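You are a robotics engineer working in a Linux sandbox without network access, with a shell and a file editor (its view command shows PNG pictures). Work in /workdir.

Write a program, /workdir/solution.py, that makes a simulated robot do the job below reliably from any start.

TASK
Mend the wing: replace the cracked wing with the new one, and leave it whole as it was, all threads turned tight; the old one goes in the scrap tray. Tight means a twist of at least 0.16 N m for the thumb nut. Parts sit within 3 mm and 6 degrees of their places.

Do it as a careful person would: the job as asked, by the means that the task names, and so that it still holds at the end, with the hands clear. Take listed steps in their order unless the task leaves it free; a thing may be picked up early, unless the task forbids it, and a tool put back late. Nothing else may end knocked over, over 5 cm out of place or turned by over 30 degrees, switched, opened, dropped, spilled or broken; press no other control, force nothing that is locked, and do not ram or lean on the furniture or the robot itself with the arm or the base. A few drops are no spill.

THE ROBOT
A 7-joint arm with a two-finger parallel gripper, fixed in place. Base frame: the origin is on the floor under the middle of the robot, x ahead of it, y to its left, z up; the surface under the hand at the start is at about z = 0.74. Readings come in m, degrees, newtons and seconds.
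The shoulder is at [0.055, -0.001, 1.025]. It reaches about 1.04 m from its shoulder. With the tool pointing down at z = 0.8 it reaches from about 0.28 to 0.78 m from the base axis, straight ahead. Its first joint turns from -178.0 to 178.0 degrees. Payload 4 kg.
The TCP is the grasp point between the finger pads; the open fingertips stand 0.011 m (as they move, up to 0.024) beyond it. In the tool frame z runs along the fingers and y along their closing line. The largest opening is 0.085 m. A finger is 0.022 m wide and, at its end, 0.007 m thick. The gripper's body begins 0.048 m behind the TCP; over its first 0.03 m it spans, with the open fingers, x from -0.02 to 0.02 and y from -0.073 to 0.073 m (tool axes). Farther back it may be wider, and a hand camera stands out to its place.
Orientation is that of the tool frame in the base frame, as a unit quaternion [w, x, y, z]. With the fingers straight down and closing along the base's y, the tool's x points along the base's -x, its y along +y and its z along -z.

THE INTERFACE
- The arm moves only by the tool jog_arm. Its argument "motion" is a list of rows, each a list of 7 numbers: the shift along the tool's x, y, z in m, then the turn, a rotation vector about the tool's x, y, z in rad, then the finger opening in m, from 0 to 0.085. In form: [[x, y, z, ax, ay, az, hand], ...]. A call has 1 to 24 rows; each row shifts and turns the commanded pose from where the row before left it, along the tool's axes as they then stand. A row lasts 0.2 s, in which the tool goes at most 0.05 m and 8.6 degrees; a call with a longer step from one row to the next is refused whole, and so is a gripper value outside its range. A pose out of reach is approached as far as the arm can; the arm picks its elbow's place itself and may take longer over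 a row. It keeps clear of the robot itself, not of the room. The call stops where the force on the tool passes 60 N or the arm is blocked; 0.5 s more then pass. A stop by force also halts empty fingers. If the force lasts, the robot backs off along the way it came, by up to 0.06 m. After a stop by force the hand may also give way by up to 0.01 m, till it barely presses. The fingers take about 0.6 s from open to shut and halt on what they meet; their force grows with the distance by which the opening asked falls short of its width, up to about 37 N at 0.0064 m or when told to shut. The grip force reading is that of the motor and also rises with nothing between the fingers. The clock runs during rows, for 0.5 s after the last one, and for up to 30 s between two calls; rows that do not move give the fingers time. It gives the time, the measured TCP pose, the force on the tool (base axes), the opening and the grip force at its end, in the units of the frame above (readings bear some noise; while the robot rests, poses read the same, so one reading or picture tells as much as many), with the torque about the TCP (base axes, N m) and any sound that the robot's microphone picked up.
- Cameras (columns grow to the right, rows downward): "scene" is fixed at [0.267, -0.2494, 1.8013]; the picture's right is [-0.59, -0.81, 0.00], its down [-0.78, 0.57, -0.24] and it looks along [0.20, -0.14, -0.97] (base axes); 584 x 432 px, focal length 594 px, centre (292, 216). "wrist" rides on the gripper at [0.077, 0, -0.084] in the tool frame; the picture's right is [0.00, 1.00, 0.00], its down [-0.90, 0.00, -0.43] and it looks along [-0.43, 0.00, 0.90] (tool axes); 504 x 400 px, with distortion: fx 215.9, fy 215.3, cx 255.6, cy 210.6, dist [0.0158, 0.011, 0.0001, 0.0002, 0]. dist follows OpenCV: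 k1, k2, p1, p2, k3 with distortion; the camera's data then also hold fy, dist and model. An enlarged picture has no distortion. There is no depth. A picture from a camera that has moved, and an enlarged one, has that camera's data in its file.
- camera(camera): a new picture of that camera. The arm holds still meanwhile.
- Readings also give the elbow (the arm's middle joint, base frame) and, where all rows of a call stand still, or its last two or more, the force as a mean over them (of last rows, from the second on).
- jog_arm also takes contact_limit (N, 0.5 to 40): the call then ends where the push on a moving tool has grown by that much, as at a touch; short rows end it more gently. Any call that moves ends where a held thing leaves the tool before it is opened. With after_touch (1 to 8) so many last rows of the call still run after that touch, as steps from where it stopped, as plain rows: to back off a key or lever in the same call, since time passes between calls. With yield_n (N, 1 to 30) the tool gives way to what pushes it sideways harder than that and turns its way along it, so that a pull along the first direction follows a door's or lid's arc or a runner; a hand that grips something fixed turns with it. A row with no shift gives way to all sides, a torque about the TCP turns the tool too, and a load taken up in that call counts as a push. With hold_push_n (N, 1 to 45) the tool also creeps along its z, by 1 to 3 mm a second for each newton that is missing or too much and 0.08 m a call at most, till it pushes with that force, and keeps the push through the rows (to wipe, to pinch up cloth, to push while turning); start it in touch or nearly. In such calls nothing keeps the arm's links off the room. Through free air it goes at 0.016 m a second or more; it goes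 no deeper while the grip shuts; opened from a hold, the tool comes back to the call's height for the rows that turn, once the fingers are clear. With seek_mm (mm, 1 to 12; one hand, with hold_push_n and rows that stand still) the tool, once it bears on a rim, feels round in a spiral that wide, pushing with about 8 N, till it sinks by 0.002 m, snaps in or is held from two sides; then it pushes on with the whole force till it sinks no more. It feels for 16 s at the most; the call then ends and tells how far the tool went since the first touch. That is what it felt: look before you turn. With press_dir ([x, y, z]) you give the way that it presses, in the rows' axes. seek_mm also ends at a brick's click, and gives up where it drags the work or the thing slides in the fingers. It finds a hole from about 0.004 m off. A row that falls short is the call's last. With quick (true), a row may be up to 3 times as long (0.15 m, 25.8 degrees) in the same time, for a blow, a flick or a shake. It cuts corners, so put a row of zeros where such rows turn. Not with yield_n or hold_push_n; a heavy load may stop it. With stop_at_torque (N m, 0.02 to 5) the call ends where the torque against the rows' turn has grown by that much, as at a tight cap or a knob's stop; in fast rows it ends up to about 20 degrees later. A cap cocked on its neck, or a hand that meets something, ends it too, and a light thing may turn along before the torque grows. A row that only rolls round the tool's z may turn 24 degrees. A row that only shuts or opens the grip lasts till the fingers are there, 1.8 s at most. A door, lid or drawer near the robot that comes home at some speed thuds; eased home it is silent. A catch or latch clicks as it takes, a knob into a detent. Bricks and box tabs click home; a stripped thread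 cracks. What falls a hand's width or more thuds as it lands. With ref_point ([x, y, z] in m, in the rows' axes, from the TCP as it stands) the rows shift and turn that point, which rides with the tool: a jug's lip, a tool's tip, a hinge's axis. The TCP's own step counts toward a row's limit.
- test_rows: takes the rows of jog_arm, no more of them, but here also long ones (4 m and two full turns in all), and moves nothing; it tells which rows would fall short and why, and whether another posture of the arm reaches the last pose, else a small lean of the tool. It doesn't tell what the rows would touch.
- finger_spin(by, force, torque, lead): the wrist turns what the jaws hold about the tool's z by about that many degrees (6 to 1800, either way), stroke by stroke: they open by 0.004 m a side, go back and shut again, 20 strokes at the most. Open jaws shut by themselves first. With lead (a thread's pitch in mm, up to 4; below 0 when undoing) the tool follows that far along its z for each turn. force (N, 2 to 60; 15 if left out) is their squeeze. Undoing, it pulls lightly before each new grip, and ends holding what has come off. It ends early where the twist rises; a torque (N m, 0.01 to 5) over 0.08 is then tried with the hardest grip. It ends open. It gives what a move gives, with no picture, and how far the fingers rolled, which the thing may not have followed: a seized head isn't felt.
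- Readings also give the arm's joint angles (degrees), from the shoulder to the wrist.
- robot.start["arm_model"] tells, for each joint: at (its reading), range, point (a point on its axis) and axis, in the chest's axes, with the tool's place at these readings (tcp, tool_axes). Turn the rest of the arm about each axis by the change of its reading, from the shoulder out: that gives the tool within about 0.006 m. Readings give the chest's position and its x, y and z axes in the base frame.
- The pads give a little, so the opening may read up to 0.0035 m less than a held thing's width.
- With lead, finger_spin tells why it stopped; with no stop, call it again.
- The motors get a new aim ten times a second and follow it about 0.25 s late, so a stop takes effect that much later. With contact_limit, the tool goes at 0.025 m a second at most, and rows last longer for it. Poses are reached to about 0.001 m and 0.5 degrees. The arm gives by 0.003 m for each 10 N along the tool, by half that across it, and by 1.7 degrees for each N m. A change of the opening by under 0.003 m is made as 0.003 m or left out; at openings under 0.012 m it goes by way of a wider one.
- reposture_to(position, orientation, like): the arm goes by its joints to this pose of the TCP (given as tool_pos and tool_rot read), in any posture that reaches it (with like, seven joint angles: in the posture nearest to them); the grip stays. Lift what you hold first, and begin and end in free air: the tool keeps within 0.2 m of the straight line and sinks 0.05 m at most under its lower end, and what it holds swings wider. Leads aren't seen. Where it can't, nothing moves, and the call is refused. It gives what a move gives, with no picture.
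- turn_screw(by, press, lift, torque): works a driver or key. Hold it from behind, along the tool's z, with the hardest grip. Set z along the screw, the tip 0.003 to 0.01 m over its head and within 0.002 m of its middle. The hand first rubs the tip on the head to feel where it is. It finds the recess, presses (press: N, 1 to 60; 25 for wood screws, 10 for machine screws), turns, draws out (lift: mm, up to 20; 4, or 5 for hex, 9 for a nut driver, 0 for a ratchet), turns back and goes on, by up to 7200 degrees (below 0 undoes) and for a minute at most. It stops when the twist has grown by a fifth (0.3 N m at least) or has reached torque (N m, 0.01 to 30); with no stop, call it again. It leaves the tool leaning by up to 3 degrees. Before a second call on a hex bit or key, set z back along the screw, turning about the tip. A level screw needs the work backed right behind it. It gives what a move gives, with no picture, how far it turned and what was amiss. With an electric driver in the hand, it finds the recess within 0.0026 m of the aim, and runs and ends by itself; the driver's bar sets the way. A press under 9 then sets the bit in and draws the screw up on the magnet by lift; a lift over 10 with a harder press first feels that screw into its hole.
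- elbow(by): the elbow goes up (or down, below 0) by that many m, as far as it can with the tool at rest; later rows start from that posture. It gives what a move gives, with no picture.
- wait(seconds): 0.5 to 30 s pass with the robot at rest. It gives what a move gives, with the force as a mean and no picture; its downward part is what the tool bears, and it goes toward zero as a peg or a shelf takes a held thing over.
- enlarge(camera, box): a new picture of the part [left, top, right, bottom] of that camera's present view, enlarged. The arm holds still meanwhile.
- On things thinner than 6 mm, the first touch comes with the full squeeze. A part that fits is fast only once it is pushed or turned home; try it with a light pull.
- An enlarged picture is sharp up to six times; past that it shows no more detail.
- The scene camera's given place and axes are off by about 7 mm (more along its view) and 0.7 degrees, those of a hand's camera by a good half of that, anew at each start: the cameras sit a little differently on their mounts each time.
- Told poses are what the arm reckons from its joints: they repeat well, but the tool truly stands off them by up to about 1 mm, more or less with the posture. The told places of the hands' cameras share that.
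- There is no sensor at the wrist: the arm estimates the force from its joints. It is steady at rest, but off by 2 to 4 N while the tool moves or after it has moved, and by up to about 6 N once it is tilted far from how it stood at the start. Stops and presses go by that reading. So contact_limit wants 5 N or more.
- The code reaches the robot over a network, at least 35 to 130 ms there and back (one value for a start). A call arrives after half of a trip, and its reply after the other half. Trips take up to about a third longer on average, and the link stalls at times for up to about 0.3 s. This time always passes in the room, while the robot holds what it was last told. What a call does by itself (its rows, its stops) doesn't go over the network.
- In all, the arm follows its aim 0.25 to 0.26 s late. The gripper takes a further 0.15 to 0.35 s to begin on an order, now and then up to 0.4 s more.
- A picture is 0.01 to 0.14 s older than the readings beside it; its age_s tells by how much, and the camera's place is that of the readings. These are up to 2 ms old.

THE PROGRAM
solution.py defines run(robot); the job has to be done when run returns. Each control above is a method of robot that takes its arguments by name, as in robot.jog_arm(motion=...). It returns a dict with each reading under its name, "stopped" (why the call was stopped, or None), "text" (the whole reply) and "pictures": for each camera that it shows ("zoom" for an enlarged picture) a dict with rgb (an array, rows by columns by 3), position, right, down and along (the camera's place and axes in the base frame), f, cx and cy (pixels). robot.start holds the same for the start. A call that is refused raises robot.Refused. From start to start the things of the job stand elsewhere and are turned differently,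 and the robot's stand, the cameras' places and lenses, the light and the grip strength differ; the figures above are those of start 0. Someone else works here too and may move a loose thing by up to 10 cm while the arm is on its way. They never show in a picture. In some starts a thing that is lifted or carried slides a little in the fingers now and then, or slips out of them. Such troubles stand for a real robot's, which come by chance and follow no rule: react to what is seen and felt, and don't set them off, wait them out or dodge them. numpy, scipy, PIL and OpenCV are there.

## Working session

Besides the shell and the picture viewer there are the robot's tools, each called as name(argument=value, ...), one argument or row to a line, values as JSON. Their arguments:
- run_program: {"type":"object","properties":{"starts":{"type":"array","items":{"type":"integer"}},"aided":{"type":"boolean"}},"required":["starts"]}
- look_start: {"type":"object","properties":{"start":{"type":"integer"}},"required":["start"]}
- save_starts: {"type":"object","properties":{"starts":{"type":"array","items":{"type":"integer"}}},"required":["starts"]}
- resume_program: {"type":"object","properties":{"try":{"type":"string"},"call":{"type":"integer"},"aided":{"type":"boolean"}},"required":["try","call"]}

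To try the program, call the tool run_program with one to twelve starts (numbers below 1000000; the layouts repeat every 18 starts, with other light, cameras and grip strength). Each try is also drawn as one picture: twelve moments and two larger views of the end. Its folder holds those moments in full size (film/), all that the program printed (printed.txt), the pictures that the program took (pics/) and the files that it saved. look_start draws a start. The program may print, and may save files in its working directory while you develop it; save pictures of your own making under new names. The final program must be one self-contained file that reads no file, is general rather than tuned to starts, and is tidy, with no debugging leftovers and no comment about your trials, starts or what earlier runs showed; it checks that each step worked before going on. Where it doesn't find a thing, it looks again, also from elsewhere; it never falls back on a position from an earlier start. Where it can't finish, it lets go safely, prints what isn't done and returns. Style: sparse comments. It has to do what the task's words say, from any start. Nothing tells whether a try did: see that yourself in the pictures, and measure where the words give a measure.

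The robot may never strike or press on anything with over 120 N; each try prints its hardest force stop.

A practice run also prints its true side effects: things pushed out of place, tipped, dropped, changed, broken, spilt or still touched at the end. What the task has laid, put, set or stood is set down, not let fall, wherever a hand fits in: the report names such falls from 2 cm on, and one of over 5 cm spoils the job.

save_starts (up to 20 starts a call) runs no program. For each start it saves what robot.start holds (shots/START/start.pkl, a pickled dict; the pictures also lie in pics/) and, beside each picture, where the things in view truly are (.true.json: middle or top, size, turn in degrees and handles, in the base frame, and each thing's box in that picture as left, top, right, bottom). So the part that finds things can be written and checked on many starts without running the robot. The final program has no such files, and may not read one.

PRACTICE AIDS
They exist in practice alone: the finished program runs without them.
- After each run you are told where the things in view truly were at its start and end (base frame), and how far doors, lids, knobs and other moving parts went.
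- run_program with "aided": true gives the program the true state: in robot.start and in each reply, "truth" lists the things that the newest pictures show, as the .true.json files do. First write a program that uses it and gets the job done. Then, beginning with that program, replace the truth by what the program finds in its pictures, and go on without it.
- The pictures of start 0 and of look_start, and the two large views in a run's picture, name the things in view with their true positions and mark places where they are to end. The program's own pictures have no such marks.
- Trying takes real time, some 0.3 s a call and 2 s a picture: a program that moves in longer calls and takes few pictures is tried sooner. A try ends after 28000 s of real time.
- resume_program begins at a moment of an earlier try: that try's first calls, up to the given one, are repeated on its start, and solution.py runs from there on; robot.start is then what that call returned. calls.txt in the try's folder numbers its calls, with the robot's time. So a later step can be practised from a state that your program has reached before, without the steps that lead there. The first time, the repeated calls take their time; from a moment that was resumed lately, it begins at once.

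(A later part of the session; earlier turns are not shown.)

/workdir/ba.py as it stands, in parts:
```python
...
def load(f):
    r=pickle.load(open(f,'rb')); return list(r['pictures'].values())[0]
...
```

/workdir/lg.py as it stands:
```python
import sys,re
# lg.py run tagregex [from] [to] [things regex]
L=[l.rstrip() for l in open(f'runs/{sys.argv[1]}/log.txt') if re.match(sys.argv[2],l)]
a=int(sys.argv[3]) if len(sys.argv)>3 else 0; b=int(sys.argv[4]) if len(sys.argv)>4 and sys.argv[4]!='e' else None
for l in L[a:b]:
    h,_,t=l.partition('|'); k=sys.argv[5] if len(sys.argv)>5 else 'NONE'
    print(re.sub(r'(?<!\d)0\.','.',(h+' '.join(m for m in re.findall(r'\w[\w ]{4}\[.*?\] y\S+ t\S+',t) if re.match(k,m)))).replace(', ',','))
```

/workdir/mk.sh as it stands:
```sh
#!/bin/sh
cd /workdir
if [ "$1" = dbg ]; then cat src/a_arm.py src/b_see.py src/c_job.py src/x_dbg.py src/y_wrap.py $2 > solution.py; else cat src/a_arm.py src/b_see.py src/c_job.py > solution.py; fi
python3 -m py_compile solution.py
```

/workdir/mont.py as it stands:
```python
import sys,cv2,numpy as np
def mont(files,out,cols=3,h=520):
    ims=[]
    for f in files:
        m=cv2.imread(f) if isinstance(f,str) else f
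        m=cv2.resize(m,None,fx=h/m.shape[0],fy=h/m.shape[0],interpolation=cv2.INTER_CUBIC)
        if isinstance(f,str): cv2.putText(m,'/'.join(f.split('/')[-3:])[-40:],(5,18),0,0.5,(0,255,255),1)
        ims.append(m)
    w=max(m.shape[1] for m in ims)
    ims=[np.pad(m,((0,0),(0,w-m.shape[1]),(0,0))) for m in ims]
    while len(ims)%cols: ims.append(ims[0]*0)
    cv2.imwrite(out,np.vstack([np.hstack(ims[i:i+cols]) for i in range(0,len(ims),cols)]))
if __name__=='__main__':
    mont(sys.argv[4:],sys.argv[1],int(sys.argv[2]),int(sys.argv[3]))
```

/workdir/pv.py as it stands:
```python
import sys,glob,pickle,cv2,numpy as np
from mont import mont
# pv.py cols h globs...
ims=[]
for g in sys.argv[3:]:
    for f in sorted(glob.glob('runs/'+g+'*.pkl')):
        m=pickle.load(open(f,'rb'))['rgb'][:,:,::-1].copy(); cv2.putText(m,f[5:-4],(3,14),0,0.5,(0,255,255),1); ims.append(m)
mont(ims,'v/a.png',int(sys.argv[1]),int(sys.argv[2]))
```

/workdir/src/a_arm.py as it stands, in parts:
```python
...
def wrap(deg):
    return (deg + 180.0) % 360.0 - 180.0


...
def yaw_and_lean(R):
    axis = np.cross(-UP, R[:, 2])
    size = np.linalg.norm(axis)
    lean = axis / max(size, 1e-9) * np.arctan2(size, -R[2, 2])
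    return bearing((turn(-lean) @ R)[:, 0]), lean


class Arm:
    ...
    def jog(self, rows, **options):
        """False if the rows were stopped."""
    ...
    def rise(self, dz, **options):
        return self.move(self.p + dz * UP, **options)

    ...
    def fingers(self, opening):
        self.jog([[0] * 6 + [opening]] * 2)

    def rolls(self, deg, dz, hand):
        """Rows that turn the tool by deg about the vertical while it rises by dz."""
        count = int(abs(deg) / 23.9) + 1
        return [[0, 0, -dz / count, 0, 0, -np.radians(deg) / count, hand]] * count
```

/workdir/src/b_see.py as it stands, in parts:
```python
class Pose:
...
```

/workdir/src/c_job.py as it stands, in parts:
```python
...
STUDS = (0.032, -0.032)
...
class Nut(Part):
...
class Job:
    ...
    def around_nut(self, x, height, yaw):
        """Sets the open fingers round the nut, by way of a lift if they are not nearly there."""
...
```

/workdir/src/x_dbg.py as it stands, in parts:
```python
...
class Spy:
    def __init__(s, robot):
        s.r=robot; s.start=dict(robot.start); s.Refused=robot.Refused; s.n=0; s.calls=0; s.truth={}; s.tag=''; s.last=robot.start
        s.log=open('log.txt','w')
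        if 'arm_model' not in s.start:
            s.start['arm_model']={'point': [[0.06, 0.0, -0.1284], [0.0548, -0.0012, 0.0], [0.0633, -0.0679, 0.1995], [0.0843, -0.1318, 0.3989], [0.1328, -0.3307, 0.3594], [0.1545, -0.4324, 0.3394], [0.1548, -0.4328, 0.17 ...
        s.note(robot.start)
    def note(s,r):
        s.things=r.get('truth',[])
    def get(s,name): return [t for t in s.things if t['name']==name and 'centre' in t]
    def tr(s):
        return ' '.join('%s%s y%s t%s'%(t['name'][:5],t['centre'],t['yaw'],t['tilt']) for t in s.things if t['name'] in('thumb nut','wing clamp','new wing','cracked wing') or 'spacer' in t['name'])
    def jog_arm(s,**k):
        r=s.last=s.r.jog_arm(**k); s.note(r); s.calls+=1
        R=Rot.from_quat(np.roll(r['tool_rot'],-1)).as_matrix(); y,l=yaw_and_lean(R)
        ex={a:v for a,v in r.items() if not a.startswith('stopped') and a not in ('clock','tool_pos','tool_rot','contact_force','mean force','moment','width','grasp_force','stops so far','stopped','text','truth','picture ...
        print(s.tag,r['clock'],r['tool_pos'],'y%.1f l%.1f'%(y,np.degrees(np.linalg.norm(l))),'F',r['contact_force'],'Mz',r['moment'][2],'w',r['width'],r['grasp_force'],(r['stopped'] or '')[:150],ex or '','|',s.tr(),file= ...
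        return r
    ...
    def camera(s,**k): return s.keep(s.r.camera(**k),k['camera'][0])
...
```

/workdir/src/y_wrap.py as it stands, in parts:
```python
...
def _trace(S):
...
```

```bash
cd /workdir && ls runs/017_start11/state* && tail -5 runs/017_start11/calls.txt && ls src && python3 - <<'E'
import re
s=open('src/x_dbg.py').read()
s=s.replace("""    def jog_arm(s,**k):
        r=s.last=s.r.jog_arm(**k); s.note(r); s.calls+=1
""","""    def jog_arm(s,**k): return s.moved(s.r.jog_arm(**k))
    def elbow(s,**k): print('   ELBOW',k,file=s.log); return s.moved(s.r.elbow(**k))
    def wait(s,**k): return s.moved(s.r.wait(**k))
    def reposture_to(s,**k): print('   REPOSTURE',k,file=s.log); return s.moved(s.r.reposture_to(**k))
    def moved(s,r):
        s.last=r; s.note(r); s.calls+=1
""").replace("""(r['stopped'] or '')[:150]""","""'J'+','.join('%.0f'%j for j in r['joint angles']),(r['stopped'] or '')[:150]""").replace("""        s.note(robot.start)
""","""        s.note(robot.start)
        if 'wrist' not in s.start.get('pictures',{}) or 'tool_pos' not in s.start:
            s.last=robot.wait(seconds=0.5); s.start.update({k:v for k,v in s.last.items() if k!='pictures'}); s.start['pictures']=robot.camera(camera='wrist')['pictures']
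""")
open('src/x_dbg.py','w').write(s)
open('rs.py','w').write('''import sys,pickle
# rs.py statefile body.py -> builds a resume program
st=pickle.load(open(sys.argv[1],'rb'))
open('v/extra.py','w').write("""
STATE=%r
def run(robot):
    S=Spy(robot); _trace(S); job=Job(S); st=STATE
    job.eye.fix[:]=st['fix']; job.table=st['table']; job.work_yaw=st['work_yaw']
    P=[None if p is None else Pose(p[0],np.array(p[1])) for p in st['poses']]
    job.mount=P[0]
    for q,p in zip(job.nuts+[job.clamp,job.old_wing,job.new_wing,job.tray],P[1:]): q.pose=p
    body(job,job.arm,S)
"""%st+open(sys.argv[2]).read())
import os; os.system('./mk.sh dbg v/extra.py')
''')
E
cat > v/b.py <<'E'
def body(job,arm,S):
    x=STUDS[1]
    def show(t): print(t,arm.reading['clock'],arm.reading['tool_pos'],np.round(arm.reading['joint angles']).tolist(),arm.reading['elbow'],arm.reading['stopped'])
    show('start')
    for by in (0.2,0.2,-0.03,0.2):
        try:
            arm.reading=S.elbow(by=by); show('elbow %s'%by); print(arm.reading['text'][:60].replace('\n',' '),'...',arm.reading['text'][-200:].replace('\n',' '))
        except S.Refused as e: print('refused',e)
    arm.p,arm.R=arm.pos,arm.rot
    M=lambda: arm.reading['moment'][2]
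    def W():
        arm.reading=S.wait(seconds=0.5); return M()
    for grip in (0.0,Nut.opening):
        for yaw in range(30,0,-5):
            job.around_nut(x,0.0,yaw); arm.fingers(grip)
            arm.jog(arm.rolls(-12,0,grip)); L=[M(),W(),W(),W()]; w=arm.width
            arm.fingers(Nut.opening); O=[M(),W(),W()]
            print('grip',grip,'yaw',yaw,w,L,O,'first %.2f mean %.2f'%(L[0]-np.mean(O),np.mean(L)-np.mean(O)))
    for grip in (0.0,Nut.opening):
      for n in (6,15):
        for th in (0.2,0.3,0.4,0.5):
            job.around_nut(x,0.0,30); arm.fingers(grip); y0=yaw_and_lean(arm.rot)[0]; m0=M()
            ok=arm.jog([[0,0,0,0,0,np.radians(60/n),grip]]*n,stop_at_torque=th)
            print('grip',grip,'rows',n,'th',th,'stopped' if not ok else '-','turned %.1f'%wrap(yaw_and_lean(arm.rot)[0]-y0),m0,M(),(arm.reading['stopped'] or '')[:100])
            arm.fingers(Nut.opening)
    arm.rise(0.05)
E
python3 rs.py $(ls runs/017_start11/state* | tail -1) v/b.py
```

```text
runs/017_start11/state_0021_calibrate.pk
runs/017_start11/state_0099_unscrew.pk
runs/017_start11/state_0115_put_aside.pk
runs/017_start11/state_0189_unscrew.pk
runs/017_start11/state_0204_put_aside.pk
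runs/017_start11/state_0221_put_aside.pk
runs/017_start11/state_0257_scrap_old_wing.pk
runs/017_start11/state_0290_fit.pk
runs/017_start11/state_0320_fit.pk
runs/017_start11/state_0502_screw_down.pk
runs/017_start11/state_0693_screw_down.pk
691 1303.8 s jog_arm
692 1305.0 s jog_arm
693 1306.4 s jog_arm
694 1307.8 s jog_arm
695 1309.3 s jog_arm
a_arm.py
b_see.py
c_job.py
x_aided.py
x_dbg.py
y_wrap.py
```

resume_program(
  try="017_start11",
  call=695,
  aided=true,
)

```text
start 11: the program ran to its end; ended at 1567 s after 183 calls; force stops 0; side effects: none; picture: runs/018_start11/film.png
truly, at the start (base frame, m): new wing middle [0.47, 0.357, 0.759], turned -42.0 degrees; wing clamp middle [0.675, 0.15, 0.82], turned -90.0 degrees; thumb nut middle [0.675, 0.182, 0.823], turned -90.0 degrees; thumb nut middle [0.675, 0.118, 0.823], turned -90.0 degrees; cracked wing middle [0.676, 0.15, 0.829], turned -90.0 degrees; scrap top [0.647, -0.125, 0.744], turned -103.0 degrees
truly, at the end (base frame, m): new wing middle [0.676, 0.15, 0.829], turned -90.0 degrees; wing clamp middle [0.675, 0.151, 0.82], turned -90.0 degrees; thumb nut middle [0.675, 0.182, 0.823], turned -163.0 degrees; thumb nut middle [0.675, 0.118, 0.823], turned 128.0 degrees; cracked wing middle [0.649, -0.126, 0.763], turned -103.0 degrees; scrap top [0.647, -0.125, 0.744], turned -103.0 degrees; wing leaflet middle [0.897, 0.261, 0.873], turned -82.0 degrees; scrap tray middle [0.647, -0.125, 0.758], turned -103.0 degrees
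.393, 0.0627, 1.2741] out of reach, approached as far as the arm can: row 1 chest position: [0.0002, -0.0, 1.0248] chest axes: [[1.0, 0.0, 0.0], [0.0, 1.0, 0.0], [0.0, 0.0, 1.0]]
grip 0.0 yaw 30 0.024 [0.03, -0.05, -0.04, 0.0] [0.07, 0.06, 0.07] first -0.04 mean -0.08
grip 0.0 yaw 25 0.0235 [0.19, 0.05, 0.01, 0.07] [-0.01, -0.01, -0.02] first 0.20 mean 0.09
grip 0.0 yaw 20 0.0232 [0.07, -0.09, -0.15, -0.1] [-0.04, -0.04, -0.04] first 0.11 mean -0.03
grip 0.0 yaw 15 0.0232 [0.14, 0.01, -0.03, -0.04] [-0.06, -0.09, -0.08] first 0.22 mean 0.10
grip 0.0 yaw 10 0.0235 [0.3, 0.18, 0.06, 0.15] [0.01, -0.01, 0.03] first 0.29 mean 0.16
grip 0.0 yaw 5 0.024 [0.28, 0.23, 0.15, 0.07] [0.04, 0.04, 0.05] first 0.24 mean 0.14
grip 0.031 yaw 30 0.0307 [-0.02, -0.02, -0.02, 0.0] [-0.01, -0.01, 0.0] first -0.01 mean -0.01
grip 0.031 yaw 25 0.0307 [-0.06, -0.08, -0.09, -0.06] [-0.04, -0.1, -0.09] first 0.02 mean 0.00
grip 0.031 yaw 20 0.0307 [0.01, 0.0, -0.02, -0.02] [-0.01, -0.01, 0.0] first 0.02 mean -0.00
grip 0.031 yaw 15 0.0307 [0.09, 0.11, 0.06, 0.09] [0.09, 0.09, 0.08] first 0.00 mean 0.00
grip 0.031 yaw 10 0.0307 [0.04, 0.0, 0.01, 0.0] [0.02, 0.02, -0.02] first 0.03 mean 0.01
grip 0.031 yaw 5 0.0307 [-0.12, -0.12, -0.1, -0.12] [-0.13, -0.12, -0.14] first 0.01 mean 0.02
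grip 0.0 rows 6 th 0.2 stopped turned -1.6 0.01 -0.07 stopped in row 2: the torque grew by the amount asked; the commanded pose is now the measured one
grip 0.0 rows 6 th 0.3 stopped turned -2.1 0.15 -0.13 stopped in row 2: the torque grew by the amount asked; the commanded pose is now the measured one
grip 0.0 rows 6 th 0.4 - turned -59.5 0.07 0.26 
grip 0.0 rows 6 th 0.5 - turned -59.4 0.06 0.21 
grip 0.0 rows 15 th 0.2 stopped turned -0.6 0.13 0.03 stopped in row 2: the torque grew by the amount asked; the commanded pose is now the measured one
grip 0.0 rows 15 th 0.3 stopped turned -30.6 0.04 -0.09 stopped in row 9: the torque grew by the amount asked; the commanded pose is now the measured one
grip 0.0 rows 15 th 0.4 - turned -59.6 0.02 0.26 
grip 0.0 rows 15 th 0.5 - turned -59.4 0.08 0.18 
grip 0.031 rows 6 th 0.2 - turned -59.9 -0.02 0.01 
grip 0.031 rows 6 th 0.3 - turned -60.3 0.05 -0.05 
grip 0.031 rows 6 th 0.4 - turned -60.4 -0.06 0.01 
grip 0.031 rows 6 th 0.5 - turned -60.1 0.03 0.03 
grip 0.031 rows 15 th 0.2 - turned -60.4 0.0 0.02 
grip 0.031 rows 15 th 0.3 - turned -60.0 0.01 0.04 
grip 0.031 rows 15 th 0.4 - turned -59.6 0.0 0.01 
grip 0.031 rows 15 th 0.5 - turned -59.9 -0.06 0.0
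```

```bash
cd /workdir && head -10 runs/018_start11/printed.txt; python3 lg.py 018_start11 '.' 0 10
```

```text
start 1310.4 [0.6755, 0.1828, 0.8897] [0.0, 61.0, -50.0, 50.0, 42.0, 83.0, 52.0] [0.4259, -0.008, 1.233] None
elbow 0.2 1313.0 [0.6757, 0.1829, 0.8902] [16.0, 53.0, -2.0, 51.0, 1.0, 76.0, 71.0] [0.3849, 0.086, 1.2771] None
clock: 1313.0 tool_pos: [0.6757, 0.1829, 0.8902] tool_rot: [ ...  75.5, 71.4] elbow: [0.3849, 0.086, 1.2771] out of reach, approached as far as the arm can: row 1 chest position: [0.0002, -0.0, 1.0248] chest axes: [[1.0, 0.0, 0.0], [0.0, 1.0, 0.0], [0.0, 0.0, 1.0]]
elbow 0.2 1314.0 [0.6757, 0.1829, 0.8898] [16.0, 53.0, -2.0, 51.0, 1.0, 76.0, 71.0] [0.386, 0.0861, 1.277] None
clock: 1314.0 tool_pos: [0.6757, 0.1829, 0.8898] tool_rot: [ ... , 75.5, 71.4] elbow: [0.386, 0.0861, 1.277] out of reach, approached as far as the arm can: row 1 chest position: [0.0002, -0.0, 1.0248] chest axes: [[1.0, 0.0, 0.0], [0.0, 1.0, 0.0], [0.0, 0.0, 1.0]]
elbow -0.03 1316.1 [0.6756, 0.1826, 0.8898] [3.0, 58.0, -38.0, 50.0, 32.0, 80.0, 56.0] [0.4151, 0.0119, 1.2511] None
clock: 1316.1 tool_pos: [0.6756, 0.1826, 0.8898] tool_rot: [ ... rce: 0.0 joint angles: [3.0, 58.0, -38.3, 50.3, 32.2, 79.7, 56.4] elbow: [0.4151, 0.0119, 1.2511] chest position: [0.0002, -0.0, 1.0248] chest axes: [[1.0, 0.0, 0.0], [0.0, 1.0, 0.0], [0.0, 0.0, 1.0]]
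elbow 0.2 1318.0 [0.6757, 0.1829, 0.89] [12.0, 54.0, -13.0, 51.0, 10.0, 76.0, 67.0] [0.393, 0.0627, 1.2741] None
clock: 1318.0 tool_pos: [0.6757, 0.1829, 0.89] tool_rot: [-0 ...  75.9, 66.7] elbow: [0.393, 0.0627, 1.2741] out of reach, approached as far as the arm can: row 1 chest position: [0.0002, -0.0, 1.0248] chest axes: [[1.0, 0.0, 0.0], [0.0, 1.0, 0.0], [0.0, 0.0, 1.0]]
grip 0.0 yaw 30 0.024 [0.03, -0.05, -0.04, 0.0] [0.07, 0.06, 0.07] first -0.04 mean -0.08
   ELBOW {'by': .2}
 1313.0 [.6757,.1829,.8902] y88.4 l.2 F [3.0,1.7,.1] Mz -.04 w .0395 .0 J16,53,-2,51,1,76,71  {'out of reach,approached as far as the arm can': 'row 1'} 
   ELBOW {'by': .2}
 1314.0 [.6757,.1829,.8898] y88.4 l.3 F [3.0,1.7,.1] Mz -.04 w .0395 .1 J16,53,-2,51,1,76,71  {'out of reach,approached as far as the arm can': 'row 1'} 
   ELBOW {'by': -.03}
 1316.1 [.6756,.1826,.8898] y88.4 l.3 F [1.3,2.8,1.6] Mz .15 w .0395 .0 J3,58,-38,50,32,80,56   
   ELBOW {'by': .2}
 1318.0 [.6757,.1829,.89] y88.4 l.3 F [1.9,2.2,-1.0] Mz .0 w .0395 .0 J12,54,-13,51,10,76,67  {'out of reach,approached as far as the arm can': 'row 1'} 
 1319.4 [.6756,.1829,.89] y88.4 l.3 F [1.9,2.2,-1.0] Mz -.01 w .0307 .1 J12,54,-13,51,10,76,67   
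 1321.2 [.6759,.1822,.8598] y88.4 l.3 F [1.6,2.8,1.0] Mz .05 w .0307 .0 J12,55,-11,53,9,72,67   
```

```bash
cd /workdir && grep -il -e slip -e 'left the' -e again runs/*/printed.txt | head -30; grep -h -i -e 'leaves' -e 'left the' -e 'sound' -e thud runs/*/log.txt | cut -c1-330 | head -20; ls runs | wc -l; ls runs | tr '\n' ' '
```

```text
runs/017_start4/printed.txt
runs/017_start6/printed.txt
runs/017_start8/printed.txt
undo0 55.8 [0.5975, -0.4404, 0.838] y74.1 l2.8 F [-3.5, 5.4, 5.1] Mz -0.08 w 0.0312 20.6 stopped in row 5: the held thing left the tool; the commanded pose is now the measured one  | new w[0.528, -0.169, 0.759] y21.0 t0 wing [0.618, -0.407, 0.82] y-135.0 t0 thumb[0.641, -0.384, 0.823] y-135.0 t0 thumb[0.596, -0.429, 0.823] y-141
undo0 63.1 [0.5612, -0.3929, 0.8469] y0.0 l0.2 F [-1.4, -1.3, 1.0] Mz -0.22 w 0.0328 0.1 stopped in row 3: the held thing left the tool; the commanded pose is now the measured one  | new w[0.514, -0.134, 0.759] y28.0 t0 wing [0.583, -0.371, 0.82] y-136.0 t0 thumb[0.606, -0.349, 0.823] y-135.0 t0 thumb[0.561, -0.394, 0.823] y-122
undo0 74.3 [0.5618, -0.3924, 0.8475] y-0.1 l0.4 F [-3.1, -1.7, 1.9] Mz -0.28 w 0.0323 0.0 stopped in row 3: the held thing left the tool; the commanded pose is now the measured one  | new w[0.514, -0.134, 0.759] y28.0 t0 wing [0.583, -0.371, 0.82] y-136.0 t0 thumb[0.606, -0.349, 0.823] y-135.0 t0 thumb[0.561, -0.394, 0.823] y-11
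undo1 348.7 [0.6058, -0.3512, 0.8458] y0.1 l0.5 F [-0.2, -1.2, 2.0] Mz -0.38 w 0.0317 0.0 stopped in row 3: the held thing left the tool; the commanded pose is now the measured one {'stops so far': 1} | new w[0.514, -0.134, 0.759] y28.0 t0 wing [0.582, -0.371, 0.821] y-135.0 t0 thumb[0.606, -0.349, 0.824] y-44.0 t0 thumb[0.561, 
undo1 355.5 [0.6064, -0.3552, 0.8505] y-0.3 l0.6 F [-0.3, -0.8, 0.7] Mz -0.2 w 0.0141 0.0 stopped in row 1: the held thing left the tool; the commanded pose is now the measured one {'stops so far': 1} | new w[0.514, -0.134, 0.759] y28.0 t0 wing [0.582, -0.371, 0.82] y-135.0 t0 thumb[0.606, -0.349, 0.824] y-45.0 t0 thumb[0.561, -
oldheld 606.6 [0.4914, -0.45, 0.8719] y53.0 l1.0 F [-0.7, -0.6, 1.7] Mz -0.18 w 0.0 32.4 stopped in row 5: the held thing left the tool; the commanded pose is now the measured one {'stops so far': 4} | new w[0.514, -0.134, 0.759] y28.0 t0 wing [0.583, -0.372, 0.82] y-134.0 t0 thumb[0.606, -0.349, 0.826] y73.0 t0 thumb[0.561, -0.
do1 821.9 [0.5709, -0.399, 0.8669] y90.2 l2.5 F [-0.4, 0.3, 1.2] Mz 0.1 w 0.0297 0.0 stopped in row 3: the held thing left the tool; the commanded pose is now the measured one {'stops so far': '2, the hardest at 60 N'} | new w[0.549, -0.407, 0.829] y-134.0 t0 wing [0.549, -0.406, 0.82] y-136.0 t0 thumb[0.571, -0.384, 0.828] y-69
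do1 845.8 [0.5717, -0.3913, 0.8589] y46.8 l1.5 F [-0.8, -0.9, 2.8] Mz 0.0 w 0.012 0.1 stopped in row 4: the held thing left the tool; the commanded pose is now the measured one {'stops so far': '3, the hardest at 60 N'} | new w[0.549, -0.407, 0.829] y-135.0 t0 wing [0.548, -0.406, 0.82] y-134.0 t0 thumb[0.571, -0.384, 0.828] y-1
undo0 69.3 [0.5264, -0.4283, 0.8474] y0.0 l0.3 F [-0.4, -1.9, 4.4] Mz -0.06 w 0.0312 0.0 stopped in row 3: the held thing left the tool; the commanded pose is now the measured one  | new w[0.726, -0.231, 0.759] y-44.0 t0 wing [0.548, -0.406, 0.82] y-136.0 t0 thumb[0.571, -0.384, 0.823] y-135.0 t0 thumb[0.525, -0.429, 0.823] y-13
undo0 79.6 [0.5238, -0.4306, 0.8438] y-0.0 l0.2 F [-0.2, -1.3, 2.6] Mz -0.07 w 0.0319 0.1 stopped in row 3: the held thing left the tool; the commanded pose is now the measured one  | new w[0.726, -0.231, 0.759] y-44.0 t0 wing [0.548, -0.406, 0.82] y-136.0 t0 thumb[0.571, -0.384, 0.823] y-135.0 t0 thumb[0.525, -0.429, 0.823] y-1
undo0 142.6 [0.5265, -0.4355, 0.8483] y-0.3 l0.8 F [-2.0, -0.8, 5.6] Mz 0.03 w 0.0175 15.2 stopped in row 1: the held thing left the tool; the commanded pose is now the measured one  | new w[0.726, -0.231, 0.759] y-44.0 t0 wing [0.548, -0.406, 0.82] y-136.0 t0 thumb[0.571, -0.384, 0.823] y-135.0 t0 thumb[0.525, -0.429, 0.824] y1
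undo0 190.0 [0.53, -0.4346, 0.8538] y44.7 l1.4 F [-0.8, -1.2, 2.6] Mz 0.05 w 0.0103 0.0 stopped in row 4: the held thing left the tool; the commanded pose is now the measured one  | new w[0.726, -0.231, 0.759] y-44.0 t0 wing [0.548, -0.406, 0.82] y-136.0 t0 thumb[0.571, -0.384, 0.823] y-135.0 t0 thumb[0.525, -0.429, 0.825] y-32.
pick 470.7 [0.3, -0.614, 0.8722] y-0.1 l0.3 F [0.2, -2.1, 2.5] Mz -0.27 w 0.0 32.1 stopped in row 8: the held thing left the tool; the commanded pose is now the measured one  | new w[0.512, -0.494, 0.759] y96.0 t0 wing [-0.051, -0.312, 0.748] y-180.0 t0 thumb[0.615, -0.327, 0.747] y-17.0 t0 thumb[0.283, -0.379, 0.747] y116.0 t0 
over_studs 572.2 [0.6759, -0.1682, 0.8912] y133.7 l0.2 F [0.3, -0.8, 2.6] Mz -0.12 w 0.0 23.9 stopped in row 3: the held thing left the tool; the commanded pose is now the measured one  | new w[0.68, -0.166, 0.759] y-59.0 t0 wing [0.609, 0.044, 0.748] y-135.0 t0 thumb[0.217, -0.403, 0.747] y-89.0 t0 thumb[0.407, -0.265, 0.747] y
42
002_start1 003_start1 004_start1 005_start1 006_start1 007_start1 008_start1 009_start1 010_start1 011_start1 012_start1 013_start1 013_start12 013_start14 013_start3 014_start16 014_start2 014_start6 014_start7 015_start16 015_start2 015_start6 015_start7 016_start0 016_start10 016_start11 016_start13 016_start15 016_start16 016_start17 016_start4 016_start5 016_start7 016_start8 016_start9 017_start11 017_start16 017_start4 017_start6 017_start7 017_start8 018_start11 
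```

```bash
cd /workdir && cat runs/017_start6/printed.txt; grep -n -B14 -A3 'over_studs 572.2' runs/017_start6/log.txt | sed 's/|.*\(new w[^t]*t[0-9]*\).*/\1/' | cut -c1-220; grep -n -B4 -A3 'pick 470.7' runs/017_start4/log.txt | sed 's/|.*\(crack[^t]*t[0-9]*\).*/\1/' | cut -c1-220; python3 lg.py 017_start7 '.' 0 e crack | grep -A75 '>  scrap_old' | grep -v -e PIC -e '^>' | cut -c1-200 | tail -38
```

```text
Trying again: the new wing slipped out of the fingers.
Stopped: the first nut does not come tight. Not done: fit and tighten the nuts.
457-   search 271 (P([0.6467, -0.1949, 0.7402] y-46.3 t0.0),0.6973) 2.3s
458-<  locate None P([0.6467, -0.1948, 0.7404] y-46.3 t0.0) new w[0.648, -0.194, 0.759] y-46.0 t0
459->  pick (new wing,P([0.5475, -0.4065, 0.8104] y-135.2 t0.0))
460-pick 562.9 [0.6747, -0.1686, 0.8895] y133.3 l0.1 F [-1.0, 0.3, 1.1] Mz -0.11 w 0.016 0.0   new w[0.648, -0.194, 0.759] y-46.0 t0
461-pick 564.9 [0.6756, -0.1692, 0.8004] y133.3 l0.1 F [0.5, 1.3, 2.6] Mz 0.0 w 0.016 0.0   new w[0.648, -0.194, 0.759] y-46.0 t0
462->  at_hand (new wing,..,0.0060,xyc)
463-   PIC p051_at_hand_z
464-<  at_hand (P([0.6471, -0.1951, 0.7404] y-46.4 t0.0),0.6596)  new w[0.648, -0.194, 0.759] y-46.0 t0
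465-pick 566.9 [0.6763, -0.169, 0.7806] y133.3 l0.1 F [-0.7, -0.3, 2.8] Mz 0.1 w 0.016 0.0   new w[0.648, -0.194, 0.759] y-46.0 t0
466-pick 568.1 [0.6761, -0.1678, 0.7806] y133.3 l0.1 F [-0.4, 0.2, 3.6] Mz -0.15 w 0.016 0.1   new w[0.648, -0.194, 0.759] y-46.0 t0
467-pick 569.6 [0.676, -0.1679, 0.7807] y133.7 l0.1 F [-0.6, 0.3, 3.1] Mz -0.06 w 0.0025 24.6   new w[0.648, -0.194, 0.759] y-46.0 t0
468-pick 570.8 [0.6757, -0.1677, 0.7866] y133.7 l0.2 F [-0.6, -1.0, 0.0] Mz 0.0 w 0.0025 23.8   new w[0.648, -0.194, 0.765] y-46.0 t0
469-<  pick None P([0.0003, -0.0397, 0.0403] y-179.9 t179.9) world P([0.6469, -0.1948, 0.7462] y-46.4 t0.1) new w[0.648, -0.194, 0.765] y-46.0 t0
470->  over_studs (P([0.5475, -0.4065, 0.8104] y-135.2 t0.0),45.0740)
471:over_studs 572.2 [0.6759, -0.1682, 0.8912] y133.7 l0.2 F [0.3, -0.8, 2.6] Mz -0.12 w 0.0 23.9 stopped in row 3: the held thing left the tool; the commanded pose is now the measured one  new w[0.68, -0.166, 0.759] y-5
472-!  over_studs Lost('the new wing slipped out of the fingers') new w[0.68, -0.166, 0.759] y-59.0 t0
473->  let_go ()
474-let_go 573.0 [0.676, -0.1681, 0.8913] y133.7 l0.1 F [0.4, -0.5, 2.6] Mz -0.14 w 0.0 24.0   new w[0.68, -0.166, 0.759] y-59.0 t0
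386-   PIC p038_at_hand_z
387-<  at_hand (P([0.3, -0.5751, 0.8103] y180.0 t0.0),0.3078)  crack[0.3, -0.576, 0.829] y-180.0 t0
388-pick 466.7 [0.2998, -0.6138, 0.8498] y-0.1 l0.3 F [0.8, -2.8, 1.4] Mz 0.08 w 0.0156 0.0   crack[0.3, -0.576, 0.829] y-180.0 t0
389-pick 468.3 [0.2998, -0.6138, 0.85] y-0.1 l0.3 F [0.9, -2.7, 1.4] Mz 0.09 w 0.0024 34.1   crack[0.3, -0.576, 0.829] y180.0 t0
390:pick 470.7 [0.3, -0.614, 0.8722] y-0.1 l0.3 F [0.2, -2.1, 2.5] Mz -0.27 w 0.0 32.1 stopped in row 8: the held thing left the tool; the commanded pose is now the measured one  crack[0.3, -0.576, 0.829] y-180.0 t0
391-!  pick Lost('the cracked wing slipped out of the fingers') crack[0.3, -0.576, 0.829] y-180.0 t0
392->  let_go ()
393-let_go 471.7 [0.2997, -0.614, 0.8903] y-0.1 l0.3 F [-0.7, -0.7, 0.6] Mz -0.09 w 0.0 32.2   crack[0.3, -0.576, 0.829] y-180.0 t0
pick 478.6 [.5745,-.4346,.8901] y-135.2 l.2 F [.7,.6,1.1] Mz .08 w .0156 .0   crack[.549,-.407,.829] y-135.0 t0
pick 479.8 [.5742,-.4353,.8696] y-135.3 l.1 F [.2,.7,-.2] Mz .12 w .0156 .0   crack[.549,-.407,.829] y-135.0 t0
<  at_hand (P([.5552,-.399,.8103] y-134.5 t.0),.2516)  crack[.549,-.407,.829] y-135.0 t0
pick 481.9 [.5825,-.4272,.85] y-134.8 l.2 F [.2,.0,.9] Mz .09 w .0156 .0   crack[.549,-.407,.829] y-135.0 t0
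pick 483.0 [.5823,-.4272,.8503] y-134.8 l.2 F [.3,.1,.8] Mz .19 w .0156 .0   crack[.549,-.407,.829] y-135.0 t0
pick 484.2 [.583,-.4267,.8505] y-134.3 l.4 F [.1,.0,-.3] Mz .15 w .0156 .1   crack[.549,-.407,.829] y-135.0 t0
pick 485.6 [.5832,-.4267,.8506] y-134.3 l.4 F [.4,-.1,-.2] Mz .14 w .0024 36.2   crack[.549,-.408,.829] y-134.0 t0
pick 487.8 [.5844,-.4266,.8729] y-134.3 l.3 F [-1.2,.9,-.5] Mz -.02 w .0024 36.6   crack[.55,-.408,.851] y-134.0 t0
<  pick None P([-.0004,.0391,.0406] y.2 t179.6) world P([.5565,-.399,.8325] y-134.5 t.2) crack[.55,-.408,.851] y-134.0 t0
scrap_old_wing 488.7 [.5836,-.4263,.8898] y-134.3 l.4 F [.2,-.3,.6] Mz .03 w .0024 36.1   crack[.549,-.407,.868] y-134.0 t0
scrap_old_wing 492.0 [.2053,-.5206,.8896] y-108.6 l.4 F [.3,1.3,1.2] Mz .04 w .0024 36.2   crack[.166,-.519,.868] y-109.0 t0
   search 126 (P([.2616,-.5386,.7403] y71.9 t.0),.4937) 1.7s
set_down 495.0 [.3001,-.5526,.8899] y-108.6 l.4 F [-.7,-.1,.0] Mz -.01 w .0024 36.7   crack[.26,-.551,.868] y-109.0 t0
set_down 496.2 [.2994,-.5518,.8292] y-108.6 l.4 F [-.9,1.5,-.4] Mz .06 w .0024 35.8   crack[.26,-.55,.807] y-109.0 t0
lower 501.5 [.3,-.5523,.7848] y-108.6 l.2 F [-1.9,1.4,3.7] Mz .08 w .0024 35.4   crack[.26,-.55,.763] y-108.0 t0
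lower 502.3 [.3001,-.5524,.7848] y-108.6 l.2 F [-1.5,1.2,3.3] Mz .05 w .0024 36.3   crack[.26,-.55,.763] y-108.0 t0
<  lower .0001  crack[.26,-.55,.763] y-108.0 t0
set_down 503.7 [.3002,-.5521,.7837] y-108.6 l.2 F [-1.1,.9,1.5] Mz .0 w .0161 .0   crack[.26,-.55,.763] y-109.0 t0
set_down 504.8 [.2997,-.552,.8092] y-108.6 l.4 F [.5,.2,.0] Mz .03 w .0161 .0   crack[.26,-.55,.763] y-109.0 t0
<  set_down None  crack[.26,-.55,.763] y-109.0 t0
locate 506.1 [.2996,-.5521,.8915] y-108.6 l.2 F [-1.2,1.2,1.7] Mz .03 w .0161 .2   crack[.26,-.55,.763] y-109.0 t0
locate 511.1 [.1798,-.5518,.9748] y45.2 l7.9 F [-.7,1.2,-.6] Mz -.06 w .0161 .0   crack[.26,-.55,.763] y-109.0 t0
locate 513.0 [.0865,-.4593,.9753] y45.2 l7.9 F [.6,.2,-.3] Mz .03 w .0161 .1   crack[.26,-.55,.763] y-109.0 t0
   search 271 (P([.2596,-.5497,.7452] y-108.5 t.0),.6436) 3.0s
<  locate None P([.2596,-.5497,.7452] y-108.5 t.0) crack[.26,-.55,.763] y-109.0 t0
locate 518.0 [.1771,-.5491,.9992] y45.2 l7.9 F [.4,-.8,.8] Mz .03 w .0161 .0   crack[.26,-.55,.763] y-109.0 t0
locate 520.1 [.0765,-.4487,.9994] y45.2 l7.9 F [.1,.3,.4] Mz .14 w .0161 .0   crack[.26,-.55,.763] y-109.0 t0
   search 126 (P([.2622,-.5388,.7397] y71.2 t.0),.7939) .8s
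<  locate None P([.262,-.5388,.7403] y71.2 t.0) crack[.26,-.55,.763] y-109.0 t0
<  scrap_old_wing None  crack[.26,-.55,.763] y-109.0 t0
survey 525.3 [.3892,-.2476,1.1167] y-44.9 l32.2 F [-1.3,-.5,1.5] Mz .15 w .0161 .0   crack[.26,-.55,.763] y-109.0 t0
<  survey ..  crack[.26,-.55,.763] y-109.0 t0
locate 529.4 [.643,-.2481,.9754] y45.2 l8.0 F [-.6,.0,.6] Mz .03 w .0161 .0   crack[.26,-.55,.763] y-109.0 t0
locate 531.3 [.5501,-.1544,.9756] y45.2 l8.0 F [-1.1,.1,1.2] Mz -.03 w .0161 .1   crack[.26,-.55,.763] y-109.0 t0
   search 271 (P([.7251,-.2322,.74] y-44.4 t.0),.6627) 2.3s
<  locate None P([.725,-.2322,.7403] y-44.4 t.0) crack[.26,-.55,.763] y-109.0 t0
pick 538.1 [.7508,-.2021,.8914] y135.7 l3.0 F [-.4,.3,.4] Mz .11 w .0161 .1   crack[.26,-.55,.763] y-109.0 t0
pick 540.2 [.7511,-.2019,.8011] y135.7 l.1 F [-.8,.7,-.6] Mz .03 w .0161 .0   crack[.26,-.55,.763] y-109.0 t0
```

```bash
cd /workdir && grep -A12 -e '>  pick (cracked' -e '>  pick (new' runs/017_start7/log.txt runs/017_start16/log.txt | grep PIC; grep -A12 '>  over_studs' runs/017_start7/log.txt | grep PIC | head -2
```

```text
runs/017_start7/log.txt-   PIC p038_at_hand_z
runs/017_start7/log.txt-   PIC p050_at_hand_z
runs/017_start16/log.txt-   PIC p038_at_hand_z
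runs/017_start16/log.txt-   PIC p039_scrap_old_wing_w
runs/017_start16/log.txt-   PIC p050_at_hand_z
   PIC p051_at_hand_z
   PIC p052_at_hand_z
```

```bash
cd /workdir && python3 pv.py 3 460 '017_start7/p038' '017_start7/p05[01]' '017_start16/p03[89]' '017_start16/p050'
```

```text
(no output)
```

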